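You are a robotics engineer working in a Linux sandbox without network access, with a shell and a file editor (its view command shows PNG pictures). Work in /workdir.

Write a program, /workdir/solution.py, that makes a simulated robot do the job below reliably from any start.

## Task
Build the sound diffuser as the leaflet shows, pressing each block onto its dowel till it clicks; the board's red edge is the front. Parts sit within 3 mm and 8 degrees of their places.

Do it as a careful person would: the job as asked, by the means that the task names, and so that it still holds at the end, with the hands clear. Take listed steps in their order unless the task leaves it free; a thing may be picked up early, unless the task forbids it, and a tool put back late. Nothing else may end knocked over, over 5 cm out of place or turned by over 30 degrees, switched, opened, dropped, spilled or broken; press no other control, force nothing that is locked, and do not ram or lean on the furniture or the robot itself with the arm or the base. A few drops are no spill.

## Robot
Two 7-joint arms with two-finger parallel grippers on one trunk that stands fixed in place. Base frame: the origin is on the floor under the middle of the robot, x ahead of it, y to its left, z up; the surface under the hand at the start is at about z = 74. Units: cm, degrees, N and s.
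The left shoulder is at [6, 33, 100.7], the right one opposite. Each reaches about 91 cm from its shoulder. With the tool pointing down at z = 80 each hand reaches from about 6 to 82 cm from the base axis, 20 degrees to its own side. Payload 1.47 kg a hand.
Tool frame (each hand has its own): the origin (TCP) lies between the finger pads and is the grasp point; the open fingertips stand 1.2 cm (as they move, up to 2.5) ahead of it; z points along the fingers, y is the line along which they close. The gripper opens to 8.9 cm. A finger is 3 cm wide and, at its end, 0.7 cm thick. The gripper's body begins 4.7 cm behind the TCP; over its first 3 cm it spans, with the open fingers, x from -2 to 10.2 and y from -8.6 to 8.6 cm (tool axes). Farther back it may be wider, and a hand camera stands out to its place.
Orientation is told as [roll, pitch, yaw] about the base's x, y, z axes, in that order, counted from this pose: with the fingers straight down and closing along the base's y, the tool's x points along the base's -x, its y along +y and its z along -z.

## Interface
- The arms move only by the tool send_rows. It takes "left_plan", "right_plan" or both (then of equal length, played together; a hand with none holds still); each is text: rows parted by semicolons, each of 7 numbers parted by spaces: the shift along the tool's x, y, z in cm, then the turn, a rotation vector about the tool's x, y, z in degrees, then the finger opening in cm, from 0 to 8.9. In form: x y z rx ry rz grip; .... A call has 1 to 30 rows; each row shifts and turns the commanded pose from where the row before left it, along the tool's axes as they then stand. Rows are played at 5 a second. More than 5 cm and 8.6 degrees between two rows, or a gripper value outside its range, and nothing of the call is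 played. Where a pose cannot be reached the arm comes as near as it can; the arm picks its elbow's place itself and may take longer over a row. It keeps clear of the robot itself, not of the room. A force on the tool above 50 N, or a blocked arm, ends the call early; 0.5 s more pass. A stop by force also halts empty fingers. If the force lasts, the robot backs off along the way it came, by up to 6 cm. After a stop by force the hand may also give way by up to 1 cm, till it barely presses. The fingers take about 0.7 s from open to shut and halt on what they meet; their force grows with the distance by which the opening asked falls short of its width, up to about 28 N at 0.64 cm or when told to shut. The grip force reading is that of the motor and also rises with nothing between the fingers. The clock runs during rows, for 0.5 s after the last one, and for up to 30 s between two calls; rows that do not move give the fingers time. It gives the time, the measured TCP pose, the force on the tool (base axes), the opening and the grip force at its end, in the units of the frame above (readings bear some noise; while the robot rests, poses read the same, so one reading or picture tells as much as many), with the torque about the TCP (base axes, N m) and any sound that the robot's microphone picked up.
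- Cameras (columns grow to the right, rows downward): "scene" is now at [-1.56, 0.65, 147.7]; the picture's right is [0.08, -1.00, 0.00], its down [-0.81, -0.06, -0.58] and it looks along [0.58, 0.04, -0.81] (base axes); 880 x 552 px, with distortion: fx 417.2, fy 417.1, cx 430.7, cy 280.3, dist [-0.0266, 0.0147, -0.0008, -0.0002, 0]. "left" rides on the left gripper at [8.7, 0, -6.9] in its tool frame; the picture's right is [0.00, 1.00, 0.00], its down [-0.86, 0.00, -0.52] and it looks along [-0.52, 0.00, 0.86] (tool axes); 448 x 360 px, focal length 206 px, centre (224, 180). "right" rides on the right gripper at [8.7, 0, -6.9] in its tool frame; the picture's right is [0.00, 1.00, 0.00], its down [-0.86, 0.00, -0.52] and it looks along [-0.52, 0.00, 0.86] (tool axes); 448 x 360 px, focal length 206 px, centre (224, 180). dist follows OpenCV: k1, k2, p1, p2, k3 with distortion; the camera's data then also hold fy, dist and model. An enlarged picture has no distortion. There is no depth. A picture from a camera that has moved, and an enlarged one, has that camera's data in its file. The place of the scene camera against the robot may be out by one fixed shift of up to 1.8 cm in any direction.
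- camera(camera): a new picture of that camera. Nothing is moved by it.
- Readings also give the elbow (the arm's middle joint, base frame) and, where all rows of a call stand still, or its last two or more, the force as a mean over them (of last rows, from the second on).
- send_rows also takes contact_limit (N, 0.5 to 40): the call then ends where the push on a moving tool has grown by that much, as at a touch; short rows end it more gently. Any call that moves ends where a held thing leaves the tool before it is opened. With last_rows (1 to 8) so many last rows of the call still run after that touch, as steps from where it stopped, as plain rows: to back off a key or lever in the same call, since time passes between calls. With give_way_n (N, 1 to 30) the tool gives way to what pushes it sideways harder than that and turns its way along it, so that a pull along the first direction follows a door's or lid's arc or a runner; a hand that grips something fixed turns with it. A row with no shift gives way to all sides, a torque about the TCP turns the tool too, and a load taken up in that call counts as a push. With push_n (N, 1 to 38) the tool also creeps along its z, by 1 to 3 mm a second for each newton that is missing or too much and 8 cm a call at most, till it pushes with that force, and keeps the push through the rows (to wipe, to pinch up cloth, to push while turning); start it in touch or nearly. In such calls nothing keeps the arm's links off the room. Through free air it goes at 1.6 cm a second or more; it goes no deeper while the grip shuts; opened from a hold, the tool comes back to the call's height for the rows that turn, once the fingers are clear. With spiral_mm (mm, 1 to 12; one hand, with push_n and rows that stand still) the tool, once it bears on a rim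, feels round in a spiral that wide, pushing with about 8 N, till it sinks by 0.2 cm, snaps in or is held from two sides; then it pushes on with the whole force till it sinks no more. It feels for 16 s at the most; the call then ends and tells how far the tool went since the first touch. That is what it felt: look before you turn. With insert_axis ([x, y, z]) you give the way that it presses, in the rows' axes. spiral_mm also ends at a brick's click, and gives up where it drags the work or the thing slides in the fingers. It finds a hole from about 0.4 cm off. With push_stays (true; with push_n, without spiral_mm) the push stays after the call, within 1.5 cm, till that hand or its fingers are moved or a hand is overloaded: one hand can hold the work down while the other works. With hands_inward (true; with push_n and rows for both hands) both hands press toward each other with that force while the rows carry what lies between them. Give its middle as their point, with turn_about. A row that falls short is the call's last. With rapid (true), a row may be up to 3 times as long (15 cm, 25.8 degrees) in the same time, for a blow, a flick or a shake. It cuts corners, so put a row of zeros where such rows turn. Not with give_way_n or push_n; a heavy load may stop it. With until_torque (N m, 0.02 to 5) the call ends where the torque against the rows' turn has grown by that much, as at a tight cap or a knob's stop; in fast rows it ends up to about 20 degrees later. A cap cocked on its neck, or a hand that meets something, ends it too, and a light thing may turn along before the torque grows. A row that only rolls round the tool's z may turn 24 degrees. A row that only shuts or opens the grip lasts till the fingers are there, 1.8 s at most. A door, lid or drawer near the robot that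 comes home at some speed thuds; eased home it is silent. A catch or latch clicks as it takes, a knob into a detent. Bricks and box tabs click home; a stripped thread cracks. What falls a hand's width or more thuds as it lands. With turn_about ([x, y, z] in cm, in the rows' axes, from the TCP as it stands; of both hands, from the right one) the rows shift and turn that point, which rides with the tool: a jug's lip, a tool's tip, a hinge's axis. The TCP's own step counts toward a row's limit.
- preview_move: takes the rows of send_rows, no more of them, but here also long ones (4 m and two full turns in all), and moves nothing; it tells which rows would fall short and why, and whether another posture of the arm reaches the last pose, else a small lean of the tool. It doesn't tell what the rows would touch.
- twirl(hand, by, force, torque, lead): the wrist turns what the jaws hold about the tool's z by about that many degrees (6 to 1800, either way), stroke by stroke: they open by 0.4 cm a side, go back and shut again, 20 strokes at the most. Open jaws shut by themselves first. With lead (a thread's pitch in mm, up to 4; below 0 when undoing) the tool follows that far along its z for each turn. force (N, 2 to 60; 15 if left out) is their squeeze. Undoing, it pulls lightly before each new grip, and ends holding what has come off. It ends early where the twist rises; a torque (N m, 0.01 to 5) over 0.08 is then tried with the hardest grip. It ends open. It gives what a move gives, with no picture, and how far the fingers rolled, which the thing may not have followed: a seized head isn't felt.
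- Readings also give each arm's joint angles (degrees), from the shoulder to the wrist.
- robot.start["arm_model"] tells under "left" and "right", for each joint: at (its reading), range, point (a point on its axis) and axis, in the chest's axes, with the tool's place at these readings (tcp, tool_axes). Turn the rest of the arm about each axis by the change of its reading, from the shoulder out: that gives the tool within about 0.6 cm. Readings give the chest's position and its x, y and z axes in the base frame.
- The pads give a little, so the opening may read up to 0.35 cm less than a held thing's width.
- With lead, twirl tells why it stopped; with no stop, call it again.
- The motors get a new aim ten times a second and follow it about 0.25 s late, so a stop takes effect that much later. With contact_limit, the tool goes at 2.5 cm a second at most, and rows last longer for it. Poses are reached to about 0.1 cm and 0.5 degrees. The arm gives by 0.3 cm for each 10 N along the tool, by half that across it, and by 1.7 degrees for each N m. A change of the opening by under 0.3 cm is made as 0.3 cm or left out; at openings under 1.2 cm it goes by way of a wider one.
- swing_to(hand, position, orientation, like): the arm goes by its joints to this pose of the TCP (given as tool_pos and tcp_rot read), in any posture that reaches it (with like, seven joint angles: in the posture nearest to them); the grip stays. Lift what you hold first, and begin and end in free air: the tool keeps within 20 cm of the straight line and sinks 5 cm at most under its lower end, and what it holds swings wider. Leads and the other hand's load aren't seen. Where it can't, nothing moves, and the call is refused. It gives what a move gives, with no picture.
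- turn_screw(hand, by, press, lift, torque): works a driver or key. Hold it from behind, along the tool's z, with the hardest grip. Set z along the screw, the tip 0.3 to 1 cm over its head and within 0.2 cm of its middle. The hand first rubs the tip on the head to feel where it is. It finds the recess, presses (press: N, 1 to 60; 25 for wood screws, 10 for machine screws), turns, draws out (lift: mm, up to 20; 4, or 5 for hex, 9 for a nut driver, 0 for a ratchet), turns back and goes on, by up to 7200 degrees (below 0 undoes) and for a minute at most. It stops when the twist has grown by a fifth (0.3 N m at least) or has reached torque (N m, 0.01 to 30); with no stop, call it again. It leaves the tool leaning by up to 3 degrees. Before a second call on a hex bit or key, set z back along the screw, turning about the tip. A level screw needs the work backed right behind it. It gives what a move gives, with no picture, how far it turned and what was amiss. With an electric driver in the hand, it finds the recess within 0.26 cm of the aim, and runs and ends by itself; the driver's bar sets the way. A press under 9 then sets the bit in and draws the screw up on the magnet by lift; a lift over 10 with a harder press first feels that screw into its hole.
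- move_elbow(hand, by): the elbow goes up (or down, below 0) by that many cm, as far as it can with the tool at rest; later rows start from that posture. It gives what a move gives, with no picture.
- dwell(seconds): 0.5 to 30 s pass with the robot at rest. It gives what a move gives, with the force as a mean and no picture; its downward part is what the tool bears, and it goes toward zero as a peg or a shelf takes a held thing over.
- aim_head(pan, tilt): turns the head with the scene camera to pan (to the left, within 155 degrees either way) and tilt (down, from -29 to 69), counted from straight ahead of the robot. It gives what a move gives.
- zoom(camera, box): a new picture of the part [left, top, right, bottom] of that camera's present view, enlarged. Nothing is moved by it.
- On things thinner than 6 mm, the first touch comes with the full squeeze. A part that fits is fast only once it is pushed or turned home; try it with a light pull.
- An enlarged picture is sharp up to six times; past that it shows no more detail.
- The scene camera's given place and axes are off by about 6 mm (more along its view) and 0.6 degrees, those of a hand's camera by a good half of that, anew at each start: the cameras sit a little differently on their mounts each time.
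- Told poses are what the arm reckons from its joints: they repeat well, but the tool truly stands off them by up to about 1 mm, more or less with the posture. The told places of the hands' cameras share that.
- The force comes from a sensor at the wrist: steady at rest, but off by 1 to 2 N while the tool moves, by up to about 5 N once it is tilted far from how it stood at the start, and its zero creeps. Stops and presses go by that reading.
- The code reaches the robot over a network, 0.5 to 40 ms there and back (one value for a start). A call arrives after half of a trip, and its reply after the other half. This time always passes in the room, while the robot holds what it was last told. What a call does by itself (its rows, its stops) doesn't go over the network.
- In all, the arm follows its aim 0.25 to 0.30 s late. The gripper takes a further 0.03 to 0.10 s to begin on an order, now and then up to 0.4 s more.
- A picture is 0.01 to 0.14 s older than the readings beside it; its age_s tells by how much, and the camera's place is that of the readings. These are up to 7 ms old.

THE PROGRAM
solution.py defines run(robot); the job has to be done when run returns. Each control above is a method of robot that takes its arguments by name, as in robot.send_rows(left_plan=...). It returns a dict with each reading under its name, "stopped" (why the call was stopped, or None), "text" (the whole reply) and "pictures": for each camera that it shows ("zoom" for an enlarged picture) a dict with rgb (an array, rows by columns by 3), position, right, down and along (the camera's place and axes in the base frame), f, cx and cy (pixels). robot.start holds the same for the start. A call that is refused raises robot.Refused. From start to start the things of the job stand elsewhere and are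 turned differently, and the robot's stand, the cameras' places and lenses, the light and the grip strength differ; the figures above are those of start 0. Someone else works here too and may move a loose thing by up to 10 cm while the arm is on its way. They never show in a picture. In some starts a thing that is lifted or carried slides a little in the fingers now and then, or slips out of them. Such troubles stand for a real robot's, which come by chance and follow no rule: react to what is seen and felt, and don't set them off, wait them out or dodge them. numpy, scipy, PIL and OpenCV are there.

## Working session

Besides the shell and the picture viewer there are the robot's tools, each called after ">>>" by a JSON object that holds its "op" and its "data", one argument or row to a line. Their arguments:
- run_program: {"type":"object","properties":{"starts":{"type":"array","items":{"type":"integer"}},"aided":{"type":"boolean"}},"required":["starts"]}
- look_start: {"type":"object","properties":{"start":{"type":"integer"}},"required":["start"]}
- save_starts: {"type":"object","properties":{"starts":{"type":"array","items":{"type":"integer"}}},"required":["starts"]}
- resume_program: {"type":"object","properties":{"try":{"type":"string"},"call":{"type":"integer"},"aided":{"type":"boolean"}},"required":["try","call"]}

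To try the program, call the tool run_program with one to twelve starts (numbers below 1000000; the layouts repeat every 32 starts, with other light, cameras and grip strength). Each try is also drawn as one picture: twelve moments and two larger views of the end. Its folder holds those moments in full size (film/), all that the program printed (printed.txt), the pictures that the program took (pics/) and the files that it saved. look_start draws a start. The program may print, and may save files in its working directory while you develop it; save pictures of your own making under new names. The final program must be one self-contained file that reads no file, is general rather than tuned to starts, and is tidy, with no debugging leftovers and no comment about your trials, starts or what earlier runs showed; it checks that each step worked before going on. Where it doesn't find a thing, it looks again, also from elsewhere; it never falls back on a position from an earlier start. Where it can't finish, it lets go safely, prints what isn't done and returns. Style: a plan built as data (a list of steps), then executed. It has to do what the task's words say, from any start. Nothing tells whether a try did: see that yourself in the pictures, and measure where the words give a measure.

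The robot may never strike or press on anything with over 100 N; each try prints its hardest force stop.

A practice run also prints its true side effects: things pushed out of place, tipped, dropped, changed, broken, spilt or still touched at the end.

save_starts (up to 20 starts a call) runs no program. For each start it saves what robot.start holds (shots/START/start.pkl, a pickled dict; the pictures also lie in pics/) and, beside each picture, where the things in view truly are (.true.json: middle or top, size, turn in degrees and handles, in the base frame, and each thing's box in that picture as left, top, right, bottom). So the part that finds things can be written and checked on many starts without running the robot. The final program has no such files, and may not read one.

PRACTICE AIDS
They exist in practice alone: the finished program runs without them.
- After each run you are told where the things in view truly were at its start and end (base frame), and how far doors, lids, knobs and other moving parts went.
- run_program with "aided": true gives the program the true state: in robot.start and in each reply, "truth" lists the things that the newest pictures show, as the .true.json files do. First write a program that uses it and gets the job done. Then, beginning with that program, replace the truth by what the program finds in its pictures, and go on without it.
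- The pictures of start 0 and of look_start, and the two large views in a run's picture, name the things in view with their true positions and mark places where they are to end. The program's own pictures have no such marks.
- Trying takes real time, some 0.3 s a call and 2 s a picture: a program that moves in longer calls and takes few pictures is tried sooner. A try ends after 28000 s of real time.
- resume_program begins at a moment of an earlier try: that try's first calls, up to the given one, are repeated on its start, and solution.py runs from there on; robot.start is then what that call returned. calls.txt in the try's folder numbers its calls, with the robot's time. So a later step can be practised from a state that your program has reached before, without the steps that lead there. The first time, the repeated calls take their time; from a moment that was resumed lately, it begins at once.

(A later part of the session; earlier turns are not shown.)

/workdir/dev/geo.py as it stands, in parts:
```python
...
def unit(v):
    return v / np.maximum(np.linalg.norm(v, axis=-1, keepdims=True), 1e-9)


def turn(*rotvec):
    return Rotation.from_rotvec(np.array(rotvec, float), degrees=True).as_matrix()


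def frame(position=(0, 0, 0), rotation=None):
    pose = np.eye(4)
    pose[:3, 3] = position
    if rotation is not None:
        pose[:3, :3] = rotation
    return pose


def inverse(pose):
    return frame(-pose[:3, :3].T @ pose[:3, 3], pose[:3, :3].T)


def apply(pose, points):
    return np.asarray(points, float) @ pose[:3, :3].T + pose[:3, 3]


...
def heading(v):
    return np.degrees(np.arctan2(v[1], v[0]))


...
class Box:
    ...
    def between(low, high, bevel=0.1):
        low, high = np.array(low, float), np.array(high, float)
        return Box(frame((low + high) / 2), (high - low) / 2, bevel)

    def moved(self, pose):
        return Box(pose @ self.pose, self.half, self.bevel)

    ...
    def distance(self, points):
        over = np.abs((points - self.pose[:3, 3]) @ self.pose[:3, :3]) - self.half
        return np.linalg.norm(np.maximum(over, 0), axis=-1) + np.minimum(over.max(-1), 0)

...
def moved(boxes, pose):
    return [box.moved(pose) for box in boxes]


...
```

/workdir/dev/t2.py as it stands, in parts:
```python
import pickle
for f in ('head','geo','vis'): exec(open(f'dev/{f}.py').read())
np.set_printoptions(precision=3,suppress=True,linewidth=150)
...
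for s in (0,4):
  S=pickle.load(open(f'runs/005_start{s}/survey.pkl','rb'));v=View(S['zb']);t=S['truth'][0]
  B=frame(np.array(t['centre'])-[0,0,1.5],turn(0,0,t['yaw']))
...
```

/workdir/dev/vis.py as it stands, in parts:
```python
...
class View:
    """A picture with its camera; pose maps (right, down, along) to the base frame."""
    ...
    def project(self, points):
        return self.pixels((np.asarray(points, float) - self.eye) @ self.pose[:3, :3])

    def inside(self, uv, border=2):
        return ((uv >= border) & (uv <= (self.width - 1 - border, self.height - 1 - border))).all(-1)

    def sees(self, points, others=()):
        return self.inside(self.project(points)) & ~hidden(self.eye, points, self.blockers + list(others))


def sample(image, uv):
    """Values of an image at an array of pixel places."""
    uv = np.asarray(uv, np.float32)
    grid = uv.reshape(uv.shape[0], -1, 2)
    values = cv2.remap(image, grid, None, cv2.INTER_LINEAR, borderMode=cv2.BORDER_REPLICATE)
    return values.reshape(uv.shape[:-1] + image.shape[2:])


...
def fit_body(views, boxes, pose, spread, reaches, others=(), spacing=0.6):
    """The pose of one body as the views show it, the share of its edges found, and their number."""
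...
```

```bash
cd /workdir
cat > dev/t4.py <<'E'
import pickle
for f in ('head','geo','vis'): exec(open(f'dev/{f}.py').read())
np.set_printoptions(precision=2,suppress=True,linewidth=150)
ims=[];pts=[]
for s in range(12):
    S=pickle.load(open(f'runs/005_start{s}/survey.pkl','rb'))
    ims.append(cv2.resize(S['zf']['rgb'],None,fx=.5,fy=.5,interpolation=cv2.INTER_AREA))
    for k in ('zl','zr'):
        v=View(S[k]);t=v.tones
        X,Y=np.meshgrid(np.arange(36,75.),np.arange(-45,45.));uv=v.project(np.dstack([X,Y,X*0+74]));ok=v.inside(uv)
        tab=np.median(sample(t,uv)[ok],0)
        if k=='zl':print(s,tab,np.median(sample(v.rgb,uv)[ok],0))
        pts.append((t-tab).reshape(-1,3)[::3])
P=np.vstack(pts)
def hist(a,b,r):
    h=np.histogram2d(a,b,bins=(420,800),range=r)[0][::-1];return (np.log1p(h)/np.log(3000)*255).clip(0,255).astype(np.uint8)
h=cv2.applyColorMap(hist(P[:,2],P[:,1],((-1,1.1),(-2,2))),cv2.COLORMAP_INFERNO)
g=cv2.applyColorMap(hist(P[:,0],P[:,1],((-1.5,1.65),(-2,2))),cv2.COLORMAP_INFERNO)
for im in (h,g):
  for x in np.arange(-2,2,.5): cv2.putText(im,'|%.1f'%x,(int((x+2)*200),412),0,.4,(255,255,255))
for y in np.arange(-1,1.1,.25): cv2.putText(h,'_%.2f'%y,(0,int(420-(y+1)*200)),0,.4,(255,255,255))
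for y in np.arange(-1.5,1.6,.5): cv2.putText(g,'_%.2f'%y,(0,int(420-(y+1.5)*133.3)),0,.4,(255,255,255))
m=np.vstack([np.hstack(ims[i:i+4]) for i in (0,4,8)])[...,::-1]
cv2.imwrite('v/a.png',np.vstack([m,np.pad(np.hstack([h,g]),((0,0),(0,160),(0,0)))]))
E
python3 dev/t4.py
```

```text
0 [4.12 0.18 0.02] [53. 49. 40.]
1 [4.11 0.03 0.02] [47. 48. 46.]
2 [4.2  0.21 0.04] [59. 55. 44.]
3 [ 4.25  0.07 -0.  ] [58. 57. 53.]
4 [4.21 0.16 0.02] [58. 55. 48.]
5 [4.22 0.03 0.01] [55. 55. 51.]
6 [ 4.24  0.2  -0.02] [63. 55. 49.]
7 [ 4.13  0.2  -0.  ] [54. 49. 41.]
8 [4.2  0.29 0.02] [61. 53. 43.]
9 [4.17 0.1  0.02] [54. 52. 46.]
10 [4.15 0.22 0.02] [56. 51. 42.]
11 [4.22 0.21 0.03] [60. 55. 46.]
```

View /workdir/v/a.png

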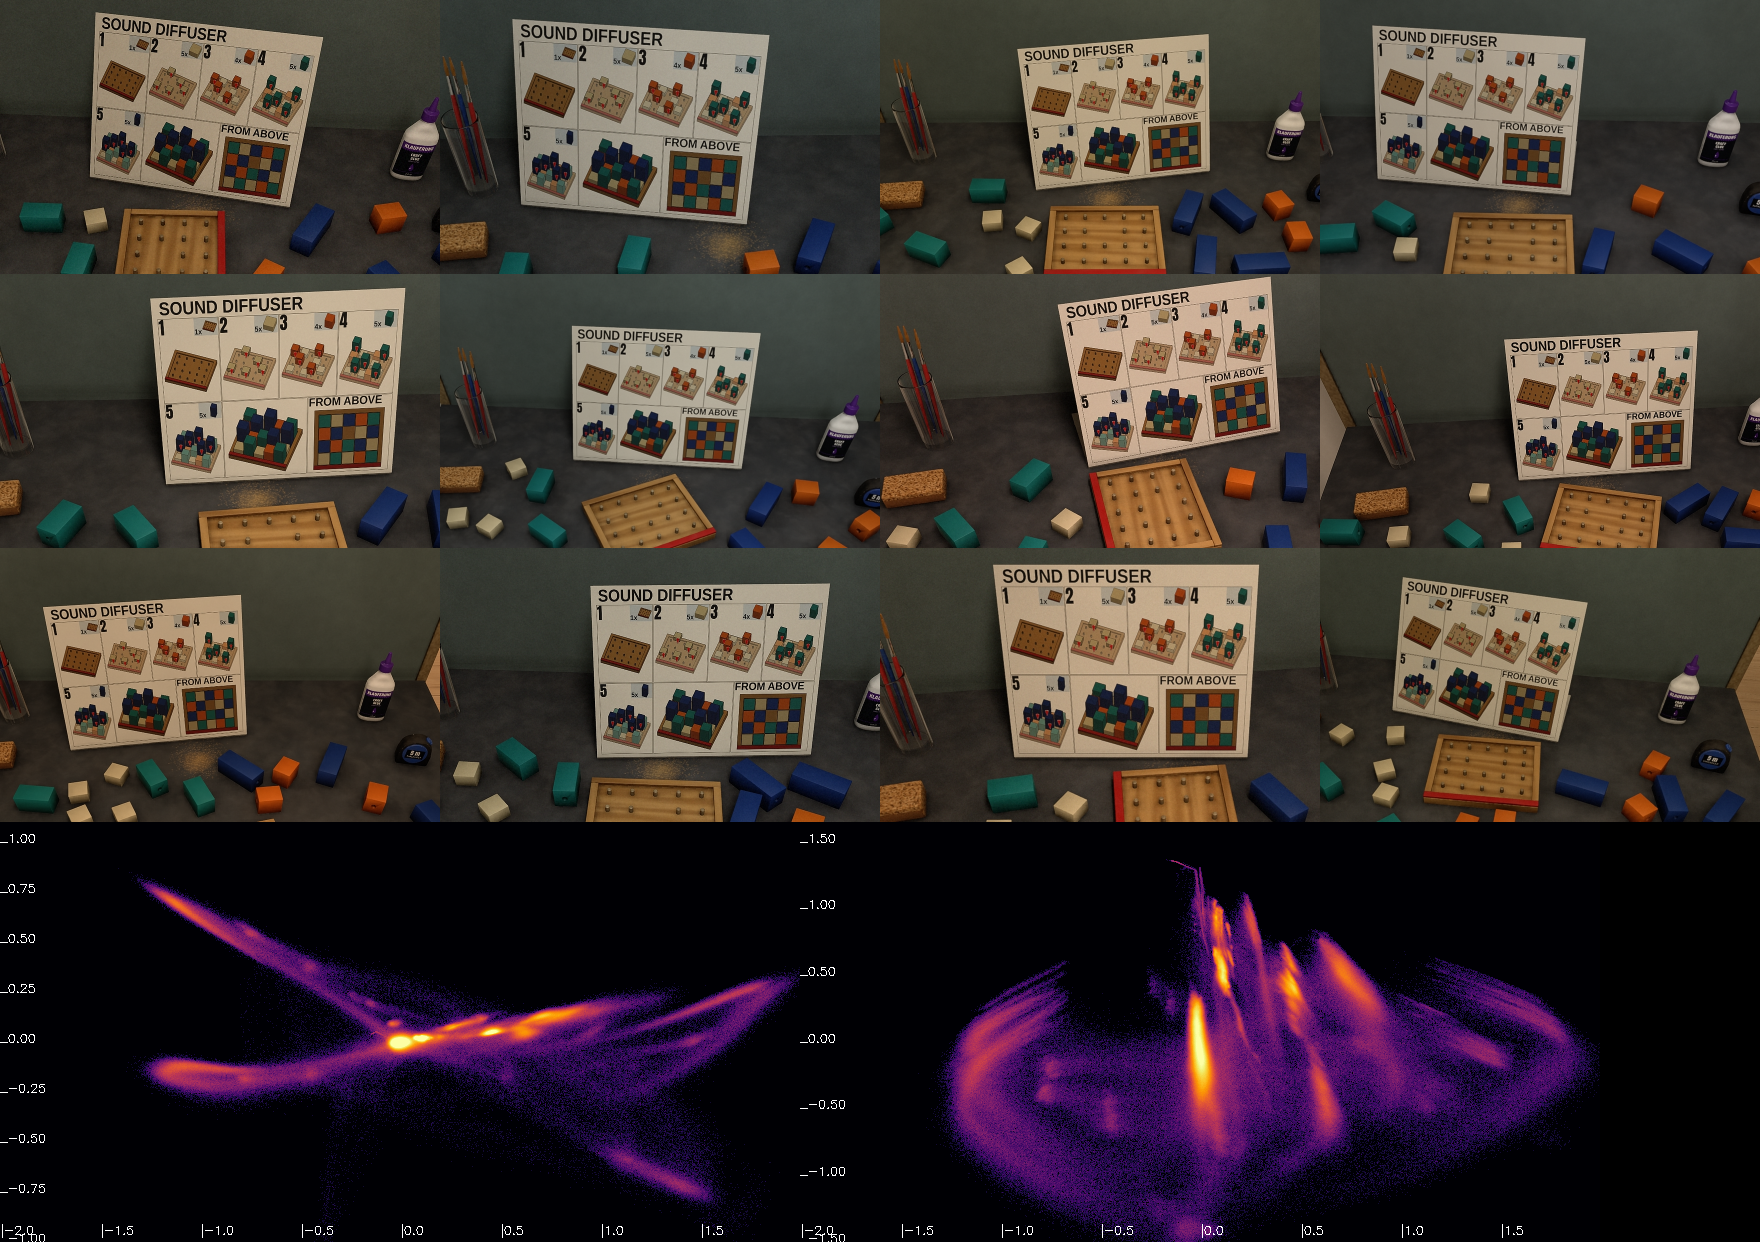

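```bash
cd /workdir; cat > dev/head.py <<'E'
"""Builds the sound diffuser: reads the leaflet, stands the blocks up and presses each onto its dowel.

Lengths are in cm and angles in degrees. Poses are 4x4 matrices in the base frame.
"""
import copy
import functools
import itertools
from dataclasses import dataclass

import cv2
import numpy as np
from scipy.spatial.transform import Rotation

TABLE = 74.0
PIXEL_MIDDLE = 0.5

# The kit. A block's z runs from its hole to its top; the board's red edge lies on its -y side.
BLOCK_LENGTH = {"cream": 2.5, "orange": 5.0, "teal": 7.5, "blue": 10.0}
BLOCK_WIDTH = 4.0
COLUMNS, ROWS, PITCH = 5, 4, 4.1
BOARD_HALF = (11.85, 9.8)
PLATE_TOP, RIM_TOP, RIM_WIDTH, DOWEL_TOP = 1.8, 2.4, 1.5, 3.0


class Trouble(Exception):
    """A step did not go as planned; the scene has to be looked at afresh."""


E
cat > dev/kit.py <<'E'
# ---------------------------------------------------------------- the kit's parts

def block_shape(colour):
    return [Box(frame(), np.array([BLOCK_WIDTH, BLOCK_WIDTH, BLOCK_LENGTH[colour]]) / 2)]


def resting_pose(colour, xy, yaw, lying):
    """A block on the table; a lying one has its top end toward yaw."""
    if lying:
        return frame((*xy, TABLE + BLOCK_WIDTH / 2), turn(0, 0, yaw) @ turn(0, 90, 0))
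    return frame((*xy, TABLE + BLOCK_LENGTH[colour] / 2), turn(0, 0, yaw))


@dataclass(eq=False)
class Block:
    colour: str
    pose: np.ndarray
    certainty: float = 0.0
    failures: int = 0

    @property
    def length(self):
        return BLOCK_LENGTH[self.colour]

    @property
    def centre(self):
        return self.pose[:3, 3]

    @property
    def lying(self):
        return abs(self.pose[2, 2]) < 0.7

    def boxes(self):
        return moved(block_shape(self.colour), self.pose)

    def weigh(self, evidence):
        """Adds evidence that the hole is where the pose says; turns the pose round if it is not."""
        self.certainty += evidence
        if self.certainty < 0:
            self.pose = self.pose @ frame(rotation=turn(180, 0, 0))
            self.certainty = -self.certainty


def rim_bars():
    a, b = BOARD_HALF
    c, d = a - RIM_WIDTH, b - RIM_WIDTH
    spans = [(-a, -b, a, -d), (-a, d, a, b), (-a, -d, -c, d), (c, -d, a, d)]
    return [Box.between((x0, y0, PLATE_TOP), (x1, y1, RIM_TOP)) for x0, y0, x1, y1 in spans]


RIM = rim_bars()
PLATE = Box.between((-BOARD_HALF[0], -BOARD_HALF[1], 0), (*BOARD_HALF, PLATE_TOP))
CELLS = list(itertools.product(range(COLUMNS), range(ROWS)))


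def cell_xy(cell):
    """Columns count from the left and rows from the front."""
    return PITCH * (np.array(cell) - ((COLUMNS - 1) / 2, (ROWS - 1) / 2))


def seat(cell, colour):
    return frame((*cell_xy(cell), PLATE_TOP + BLOCK_LENGTH[colour] / 2))


def seated_boxes(placed):
    return [box for cell, colour in placed.items() for box in moved(block_shape(colour), seat(cell, colour))]


def dowel_boxes():
    return [Box.between((*(cell_xy(c) - 0.4), PLATE_TOP), (*(cell_xy(c) + 0.4), DOWEL_TOP)) for c in CELLS]


E
cat > dev/find.py <<'E'
# ---------------------------------------------------------------- finding things

def log_colour(view):
    """Log brightness, red over green and green over blue."""
    r, g, b = np.moveaxis(np.log(cv2.GaussianBlur(view.rgb.astype(np.float32), (0, 0), 1.0) + 5), 2, 0)
    return np.dstack([(r + g + b) / 3, r - g, g - b])


def table_colour(view):
    """The table's grey in this view, by which its white is balanced."""
    x, y = np.meshgrid(np.arange(34.0, 76.0), np.arange(-48.0, 48.0))
    points = np.stack([x.ravel(), y.ravel(), np.full(x.size, TABLE)], 1)
    colours = sample(log_colour(view), view.project(points[view.sees(points)])[:, None])[:, 0]
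    grey = colours[np.abs(colours[:, 1:] - 0.05).max(1) < 0.25]
    return np.median(grey if len(grey) > 20 else colours, 0)


def paint_masks(view, grey):
    light, u, v = np.moveaxis(log_colour(view) - grey, 2, 0)
    return {
        "teal": (u < -0.4) & (v > 0.4 * u),
        "blue": (v < -0.33) & (u < 0.05) & (v <= 0.4 * u),
        "red": (u > 0.7) & (v < 0.3 * u),
        "orange": (u > 0.6) & (v >= 0.3 * u),
        "wood": (u > 0.19) & (u <= 0.6) & (v > 0.33),
        "cream": (u > -0.04) & (u <= 0.19) & (v > 0.135) & (v < 0.55) & (light > -0.7),
        "paper": (np.abs(u) < 0.16) & (np.abs(v) < 0.2) & (light > 0.35),
        "table": (np.abs(u) < 0.11) & (np.abs(v) < 0.13) & (light > -0.7) & (light < 0.5),
    }


def outline(view, boxes):
    points = np.vstack([view.project(box.corners()) for box in boxes])
    return cv2.convexHull(np.clip(points, -3000, 3000).astype(np.float32))[:, 0]


def fill(image, polygon, value):
    cv2.fillConvexPoly(image, np.round(polygon * 8).astype(np.int32), value, shift=3)


def silhouettes(view, boxes, grow=0.0):
    mask = np.zeros((view.height, view.width), np.uint8)
    for box in boxes:
        fill(mask, outline(view, [Box(box.pose, box.half + grow)]), 1)
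    return mask > 0


def on_plane(view, uv, z):
    """Where the rays through pixels meet a level plane (lens distortion left aside)."""
    xy = (np.asarray(uv, float) - view.centre) / view.focal
    ray = np.concatenate([xy, np.ones_like(xy[..., :1])], -1) @ view.pose[:3, :3].T
    return view.eye + ray * (z - view.eye[2]) / np.minimum(ray[..., 2:], -1e-3)


def patches(mask, least):
    """The connected patches of a mask as pixel lists, the largest first."""
    count, labels, stats, _ = cv2.connectedComponentsWithStats(mask.astype(np.uint8))
    order = sorted(range(1, count), key=lambda k: -stats[k, cv2.CC_STAT_AREA])
    return [np.argwhere(labels == k)[:, ::-1] for k in order if stats[k, cv2.CC_STAT_AREA] >= least]


def opened(mask, size):
    return cv2.morphologyEx(mask.astype(np.uint8), cv2.MORPH_OPEN, np.ones((size, size), np.uint8)) > 0


def closed(mask, size):
    return cv2.morphologyEx(mask.astype(np.uint8), cv2.MORPH_CLOSE, np.ones((size, size), np.uint8)) > 0


def fit_board(views, pose, placed, spread, reaches, others=()):
    return fit_body(views, RIM + seated_boxes(placed), pose, spread, reaches,
                    [PLATE.moved(pose)] + list(others))


def board_template(eye, pose, placed, cell):
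    """The board's paints as they fall on the table's plane, seen from the eye."""
    names = ["wood", "red"] + list(BLOCK_LENGTH)
    parts = [(PLATE, "wood"), (RIM[0], "red")] + list(zip(seated_boxes(placed), placed.values()))
    parts[2:] = sorted(parts[2:], key=lambda part: -np.linalg.norm((apply(pose, part[0].pose[:3, 3]) - eye)[:2]))
    half = int(30 / cell)
    labels = np.full((2 * half + 1, 2 * half + 1), 255, np.uint8)
    for box, name in parts:
        corners = box.moved(pose).corners()
        flat = eye[:2] + (corners[:, :2] - eye[:2]) * (eye[2] - TABLE) / (eye[2] - corners[:, 2:])
        hull = cv2.convexHull(((flat - pose[:2, 3]) / cell + half).astype(np.float32))[:, 0]
        fill(labels, hull, names.index(name))
    return {name: (labels == k).astype(np.float32) for k, name in enumerate(names) if (labels == k).any()}


def spot_board(view, masks, placed, near=(60.0, 0.0), radius=40.0, cell=0.5):
    """The board's rough pose, by matching its paints at every place and turn."""
    span = np.arange(-int((radius + 30) / cell), int((radius + 30) / cell) + 1) * cell
    x, y = np.meshgrid(near[0] + span, near[1] + span)
    uv = view.project(np.dstack([x, y, np.full_like(x, TABLE)]))
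    flat = {name: (sample(mask.astype(np.float32), uv) - 0.4) * view.inside(uv).astype(np.float32)
            for name, mask in masks.items()}
    best, found = -np.inf, None
    for yaw in range(0, 360, 4):
        template = board_template(view.eye, frame((*near, TABLE), turn(0, 0, yaw)), placed, cell)
        score = sum(cv2.matchTemplate(flat[name], part, cv2.TM_CCORR) * (6 if name == "red" else 1)
                    for name, part in template.items())
        _, top, _, place = cv2.minMaxLoc(score)
        if top > best:
            xy = np.array(near) + (np.array(place) - (len(score) - 1) / 2) * cell
            best, found = top, frame((*xy, TABLE), turn(0, 0, yaw))
    return found


def block_guesses(view, colour, votes, pixels):
    """The best standing and the best lying poses for one block in a patch of its colour."""
    middle = on_plane(view, pixels.mean(0), TABLE + 2)
    size = view.focal[0] / np.linalg.norm(middle - view.eye)
    shrink = min(1.0, 4.0 / size)
    low = np.maximum(pixels.min(0) - int(9 * size), 0)
    high = pixels.max(0) + int(9 * size)
    area = cv2.resize(votes[low[1]:high[1], low[0]:high[0]], None, fx=shrink, fy=shrink, interpolation=cv2.INTER_AREA)
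    guesses = []
    for lying, yaw in [(False, a) for a in range(0, 90, 9)] + [(True, a) for a in range(0, 180, 9)]:
        pose = resting_pose(colour, middle[:2], yaw, lying)
        shape = (outline(view, moved(block_shape(colour), pose)) - view.project(pose[:3, 3])) * shrink
        half = int(np.abs(shape).max()) + 1
        template = np.zeros((2 * half + 1, 2 * half + 1), np.float32)
        fill(template, shape + half, 1.0)
        _, score, _, place = cv2.minMaxLoc(cv2.filter2D(area, -1, template, borderType=cv2.BORDER_CONSTANT))
        xy = on_plane(view, (np.array(place) + 0.5) / shrink - 0.5 + low, pose[2, 3])[:2]
        guesses.append((score, score / template.sum(), lying, yaw, resting_pose(colour, xy, yaw, lying)))
    chosen = []
    for _, filled, lying, yaw, pose in sorted(guesses, key=lambda g: -g[0]):
        fresh = all(lying != other or abs((yaw - angle + 90) % 180 - 90) > 20 for other, angle, _ in chosen)
        if filled > 0.35 and fresh and len(chosen) < 4:
            chosen.append((lying, yaw, pose))
    return [pose for _, _, pose in chosen]


def spot_blocks(view, masks, known, barred):
    """Blocks that rest on the table, each with a rating. known are boxes that are no loose blocks."""
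    taken = silhouettes(view, known + view.blockers, 0.15)
    painted = np.any([masks[colour] for colour in BLOCK_LENGTH], 0)
    found = []
    for colour in BLOCK_LENGTH:
        mask = opened(masks[colour] & ~taken & ~barred, 3)
        left = mask.copy()
        for _ in range(4):
            fresh = 0
            for pixels in patches(left, 30):
                size = view.focal[0] / np.linalg.norm(on_plane(view, pixels.mean(0), TABLE + 2) - view.eye)
                if not 7 < len(pixels) / size ** 2 < 300:
                    continue
                votes = np.where(taken | painted, 0, -1).astype(np.float32)
                votes[pixels[:, 1], pixels[:, 0]] = 1
                others = known + [box for _, block in found for box in block.boxes()]
                rated = []
                for guess in block_guesses(view, colour, votes, pixels):
                    pose, share, count = fit_body([view], block_shape(colour), guess, (1, 1, 0, 0, 0, 10),
                                                  (0.7, 0.4, 0.25), others)
                    block = Block(colour, pose)
                    inner = silhouettes(view, block.boxes(), -0.15) & ~taken
                    cover = mask[inner].sum() / max((inner & (mask | ~painted)).sum(), 1)
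                    clash = any(box.distance(block.centre) < 1.5 for box in others)
                    if count > 15 and share > 0.5 and cover > 0.7 and not clash:
                        rated.append((share + cover + 0.5 * (votes[inner] > 0).sum() / len(pixels), count * share, block))
                if rated:
                    _, rating, block = max(rated, key=lambda r: r[0])
                    found.append((rating, block))
                    left &= ~silhouettes(view, block.boxes(), 0.25)
                    fresh += 1
                else:
                    left[pixels[:, 1], pixels[:, 0]] = False
            if not fresh:
                break
    return found


def hole_contrast(view, block, end, others):
    """How much the middle of an end face stands out from the rest, or None where it is badly seen."""
    face = apply(block.pose, (0, 0, end * (block.length / 2 + 0.05)))
    ray = view.eye - face
    facing = unit(ray) @ block.pose[:3, 2] * end
    if facing < 0.2 or facing * view.focal[0] / np.linalg.norm(ray) < 4:
        return None
    x, y = (grid.ravel() for grid in np.meshgrid(np.linspace(-1.45, 1.45, 30), np.linspace(-1.45, 1.45, 30)))
    points = apply(block.pose, np.stack([x, y, np.full_like(x, end * block.length / 2)], 1))
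    seen = view.sees(points, others)
    middle, round_it = seen & (np.hypot(x, y) < 0.62), seen & (np.hypot(x, y) > 0.9)
    if middle.sum() < 0.9 * (np.hypot(x, y) < 0.62).sum() or round_it.sum() < 300:
        return None
    level = sample(view.rgb.astype(np.float32).sum(2), view.project(points).reshape(30, 30, 2))
    level = cv2.GaussianBlur(np.log(level + 10), (0, 0), 1.0).ravel()
    terms = np.stack([x ** i * y ** j for i in range(3) for j in range(3 - i)], 1)
    rest = level - terms @ np.linalg.lstsq(terms[round_it], level[round_it], rcond=None)[0]
    return rest[middle].std() / (rest[round_it].std() + 0.004)


def find_leaflet(view, masks):
    """The leaflet's four corners in the view, clockwise from its top left, or None."""
    best, found = 0.0, None
    for pixels in patches(opened(closed(masks["paper"], 5), 3), 1500)[:8]:
        hull = cv2.convexHull(pixels.astype(np.float32))
        corners = four_corners(hull)
        inside = np.zeros(masks["paper"].shape, np.uint8)
        fill(inside, corners, 1)
        printed = min(masks[colour][inside > 0].mean() for colour in ("teal", "blue"))
        if printed > best and cv2.contourArea(hull) > 0.85 * inside.sum():
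            best, found = printed, corners
    return found if best > 0.004 else None


def four_corners(hull):
    corners = cv2.approxPolyN(hull.astype(np.float32), 4, ensure_convex=True).reshape(4, 2)
    offset = corners - corners.mean(0)
    return corners[np.argsort(np.arctan2(offset[:, 1], offset[:, 0]))].astype(np.float32)


def straightened(image, corners, width, height):
    goal = np.float32([(0, 0), (width, 0), (width, height), (0, height)])
    return cv2.warpPerspective(image, cv2.getPerspectiveTransform(corners, goal), (width, height))


def read_pattern(view, grey, corners):
    """The colour of each cell in the leaflet's view from above, or None if it is not read surely."""
    page = straightened(log_colour(view) - grey.astype(np.float32), corners, 800, 600)
    page -= np.median(page[page[..., 0] > np.percentile(page[..., 0], 60)], 0)
    ink = opened(closed(page[..., 0] < -0.35, 3), 7)
    ink[:300], ink[:, :400] = False, False
    for pixels in patches(ink, 8000):
        hull = cv2.convexHull(pixels.astype(np.float32))
        plan = straightened(page, four_corners(hull), int(20 * BOARD_HALF[0]), int(20 * BOARD_HALF[1]))
        if np.median(plan[-12:-4, 20:-20, 1]) < 0.6:
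            continue
        pattern = {}
        for cell in CELLS:
            x, y = (10 * (np.array(BOARD_HALF) + cell_xy(cell) * (1, -1))).astype(int)
            _, u, v = np.median(plan[y - 12:y + 12, x - 12:x + 12], (0, 1))
            name = min(PRINTED, key=lambda k: np.hypot(u - PRINTED[k][0], v - PRINTED[k][1]))
            if DEBUG: DEBUG.append((name, u, v))
            if name != "wood":
                pattern[cell] = name
        return pattern
    return None


E
cat > dev/t5.py <<'E'
import pickle,time
for f in ('head','geo','vis','kit','find'): exec(open(f'dev/{f}.py').read())
PRINTED={"cream":(.05,.15),"orange":(.7,.5),"teal":(-.7,.05),"blue":(-.3,-.6),"wood":(.3,.45)};DEBUG=[('x',0,0)]
np.set_printoptions(precision=2,suppress=True,linewidth=150)
ims=[];HC=[];out={}
for s in range(12):
    S=pickle.load(open(f'runs/005_start{s}/survey.pkl','rb'));t0=time.time()
    v=View(S['scene']);grey=table_colour(v);M=paint_masks(v,grey)
    B=spot_board(v,M,{});t=S['truth'][0];Bt=frame(np.array(t['centre'])-[0,0,1.5],turn(0,0,t['yaw']))
    zb=View(S['zb'])
    B1,sh,n=fit_board([zb],B,{},(2,2,2,1,1,4),(1.5,1,.6,.4,.25,.15,.15))
    # camera fix from truth board (yaw kept from camera)
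    Bt=frame(Bt[:3,3],turn(0,0,heading(B1[:3,0])))
    fix=inverse(zb.told)@Bt@inverse(B1)@zb.told
    L=find_leaflet(v,M);zf=View(S['zf']);Lz=find_leaflet(zf,paint_masks(zf,grey));pat=read_pattern(zf,grey,Lz)
    t1=time.time()
    found=[]
    for k in ('zl','zr'):
        z=View(S[k],fix);bar=np.zeros((z.height,z.width),np.uint8);fill(bar,z.project(on_plane(View(S['scene'],fix),L,74)),1)
        for r,b in spot_blocks(z,paint_masks(z,grey),moved(RIM+[PLATE],Bt),bar>0): found.append((r,b,z))
    bl=[]
    for r,b,z in sorted(found,key=lambda f:-f[0]):
        if all(np.linalg.norm(b.centre-o.centre)>2.5 for o,_ in bl): bl.append((b,z))
    errs=[]
    for t in S['truth'][1:]:
        b,z=min(bl,key=lambda b:np.linalg.norm(b[0].centre-t['centre']))
        e=np.linalg.norm(b.centre-t['centre']);ey=(heading(b.pose[:3,2])-t['yaw']+90)%180-90 if b.lying else (heading(b.pose[:3,0])-t['yaw']+45)%90-45
        errs.append((e,abs(ey)))
        if e>.8 or abs(ey)>5 or b.lying!=(t['tilt']==90): print('   BAD',t['name'],t['centre'],t['yaw'],b.centre,b.lying,ey)
        if b.lying:
            ok=np.cos(np.radians(heading(b.pose[:3,2])-t['yaw']))>0
            for end in (1,-1):
                h=hole_contrast(z,b,end,[x for o,_ in bl if o is not b for x in o.boxes()])
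                if h is not None: HC.append((b.colour,(end==-1)==ok,round(h,1)))
    print(s,'board',(B1[:3,3]-Bt[:3,3]),round((heading(B1[:3,0])-S['truth'][0]['yaw']+180)%360-180,1),round(sh,2),[sum(b.colour==c for b,_ in bl) for c in BLOCK_LENGTH],np.max(errs,0),'t %.1f %.1f'%(t1-t0,time.time()-t1),' '.join(''.join(pat.get((i,j),'.')[0] for i in range(5)) for j in (3,2,1,0)))
for k in PRINTED:
    a=np.array([d[1:] for d in DEBUG if d[0]==k]);print(k,a.min(0),a.mean(0),a.max(0))
for c in list(BLOCK_LENGTH)[1:]:
    for h in (True,False): print(c,h,np.sort([x[2] for x in HC if x[0]==c and x[1]==h]))
E
python3 dev/t5.py
```

```text
0 board [ 0.6  -0.6   1.18] 0.2 0.87 [5, 4, 5, 5] [0.35 1.74] t 0.3 1.4 tcbot ob.cb botbc ctcot
   BAD orange diffuser block [53.6, -49.8, 76.0] 142.0 [ 53.03 -49.33  76.5 ] False 0.4436694831921386
1 board [ 0.71 -0.61 -0.26] -0.7 0.97 [5, 4, 5, 5] [0.89 1.75] t 0.3 1.0 tcbot ob.cb botbc ctcot
2 board [-1.54 -0.71  0.95] -0.3 0.86 [5, 4, 5, 5] [0.37 2.59] t 0.3 1.4 tcbot ob.cb botbc ctcot
3 board [-0.34  0.06 -0.14] 0.1 0.87 [5, 4, 5, 5] [0.37 2.28] t 0.3 1.2 tcbot ob.cb botbc ctcot
4 board [ 0.07 -0.29  1.36] 0.0 0.78 [5, 4, 5, 5] [0.52 1.78] t 0.3 1.0 tcbot ob.cb botbc ctcot
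5 board [0.01 0.13 0.92] 0.4 0.76 [5, 4, 5, 5] [0.46 2.55] t 0.3 1.0 tcbot ob.cb botbc ctcot
6 board [-1.38 -0.28  1.64] -0.1 0.94 [5, 4, 5, 5] [0.45 1.05] t 0.3 1.1 tcbot ob.cb botbc ctcot
7 board [-0.57  0.13  0.74] 0.0 0.81 [5, 4, 5, 5] [0.37 2.24] t 0.3 1.3 tcbot ob.cb botbc ctcot
8 board [-0.34  0.59  0.33] 0.3 0.81 [5, 4, 5, 5] [0.33 1.46] t 0.3 1.5 tcbot ob.cb botbc ctcot
9 board [-0.57  0.34  1.28] -0.3 0.75 [5, 4, 5, 5] [0.49 2.33] t 0.3 1.0 tcbot ob.cb botbc ctcot
10 board [ 0.25 -0.08  1.72] -0.2 0.99 [5, 4, 5, 5] [0.25 1.27] t 0.3 1.1 tcbot ob.cb botbc ctcot
11 board [-1.81  0.6   0.47] -0.2 0.9 [5, 4, 5, 5] [0.44 2.93] t 0.3 1.4 tcbot ob.cb botbc ctcot
cream [0.09 0.25] [0.09 0.28] [0.1 0.3]
orange [0.77 0.85] [0.8  0.92] [0.84 1.  ]
teal [-1.07  0.01] [-1.02  0.04] [-0.98  0.07]
blue [-0.38 -0.75] [-0.32 -0.71] [-0.27 -0.68]
wood [0.33 0.55] [0.34 0.59] [0.35 0.64]
orange True [4.4 5.8 7.4 7.5 7.6 8.3]
orange False [0.6 0.6 0.7 0.7 0.7 0.8 1.  1.  1.  1.  1.  1.1 1.3]
teal True [3.1 3.5 3.6 4.1 4.2 4.6 4.8 4.9 5.3 5.4 5.8 6.1 6.2 6.8 7.9]
teal False [0.5 0.5 0.5 0.6 0.6 0.6 0.6 0.6 0.6 0.7 0.7 0.7 0.7 0.7 0.7 0.7 0.8 0.8 0.9 1.  1.  1.1]
blue True []
blue False [0.5 0.7 0.8 0.8]
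```

```bash
cd /workdir && ls -la . dev && wc -l dev/*.py && nproc && free -g
```

```text
.:
total 52
drwxr-xr-x  8 agent agent 4096 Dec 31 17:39 .
drwxr-xr-x 22 root  root  4096 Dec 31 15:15 ..
drwxr-xr-x  2 agent agent 4096 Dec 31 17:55 dev
-rw-r--r--  1 agent agent 1118 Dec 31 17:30 m.py
drwxr-xr-x  2 agent agent 4096 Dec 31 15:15 pics
drwxr-xr-x 22 agent agent 4096 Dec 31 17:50 runs
drwxr-xr-x 34 agent agent 4096 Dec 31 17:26 shots
-rw-r--r--  1 agent agent 6379 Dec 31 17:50 solution.py
-rw-r--r--  1 agent agent 1068 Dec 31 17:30 st.py
drwxr-xr-x  3 agent agent 4096 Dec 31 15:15 start0
drwxr-xr-x  2 agent agent 4096 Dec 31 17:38 v

dev:
total 108
drwxr-xr-x 2 agent agent  4096 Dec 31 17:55 .
drwxr-xr-x 8 agent agent  4096 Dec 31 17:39 ..
-rw-r--r-- 1 agent agent  2663 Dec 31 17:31 base.py
-rw-r--r-- 1 agent agent  1031 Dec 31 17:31 e1.py
-rw-r--r-- 1 agent agent   699 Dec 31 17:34 e2.py
-rw-r--r-- 1 agent agent  1908 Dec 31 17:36 e3.py
-rw-r--r-- 1 agent agent  2149 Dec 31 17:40 e4.py
-rw-r--r-- 1 agent agent  1702 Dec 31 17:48 e5.py
-rw-r--r-- 1 agent agent  1151 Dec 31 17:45 e6.py
-rw-r--r-- 1 agent agent  1538 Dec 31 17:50 e7.py
-rw-r--r-- 1 agent agent 12233 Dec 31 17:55 find.py
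-rw-r--r-- 1 agent agent  1128 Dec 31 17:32 g.py
-rw-r--r-- 1 agent agent  2647 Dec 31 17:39 geo.py
-rw-r--r-- 1 agent agent   796 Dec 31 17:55 head.py
-rw-r--r-- 1 agent agent  2178 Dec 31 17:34 kin0.py
-rw-r--r-- 1 agent agent  2169 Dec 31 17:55 kit.py
-rw-r--r-- 1 agent agent   641 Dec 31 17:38 mont.py
-rw-r--r-- 1 agent agent   942 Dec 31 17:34 t1.py
-rw-r--r-- 1 agent agent  2220 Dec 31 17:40 t2.py
-rw-r--r-- 1 agent agent  1066 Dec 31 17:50 t3.py
-rw-r--r-- 1 agent agent  1440 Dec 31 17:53 t4.py
-rw-r--r-- 1 agent agent  2594 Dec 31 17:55 t5.py
-rw-r--r-- 1 agent agent  8301 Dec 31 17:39 vis.py
   51 dev/base.py
   27 dev/e1.py
   16 dev/e2.py
   44 dev/e3.py
   38 dev/e4.py
   33 dev/e5.py
   19 dev/e6.py
   29 dev/e7.py
  241 dev/find.py
   19 dev/g.py
   92 dev/geo.py
   28 dev/head.py
   41 dev/kin0.py
   72 dev/kit.py
   10 dev/mont.py
   17 dev/t1.py
   37 dev/t2.py
   22 dev/t3.py
   24 dev/t4.py
   39 dev/t5.py
  169 dev/vis.py
 1068 total
2
               total        used        free      shared  buff/cache   available
Mem:               3           0           3           0           0           3
Swap:              0           0           0
```

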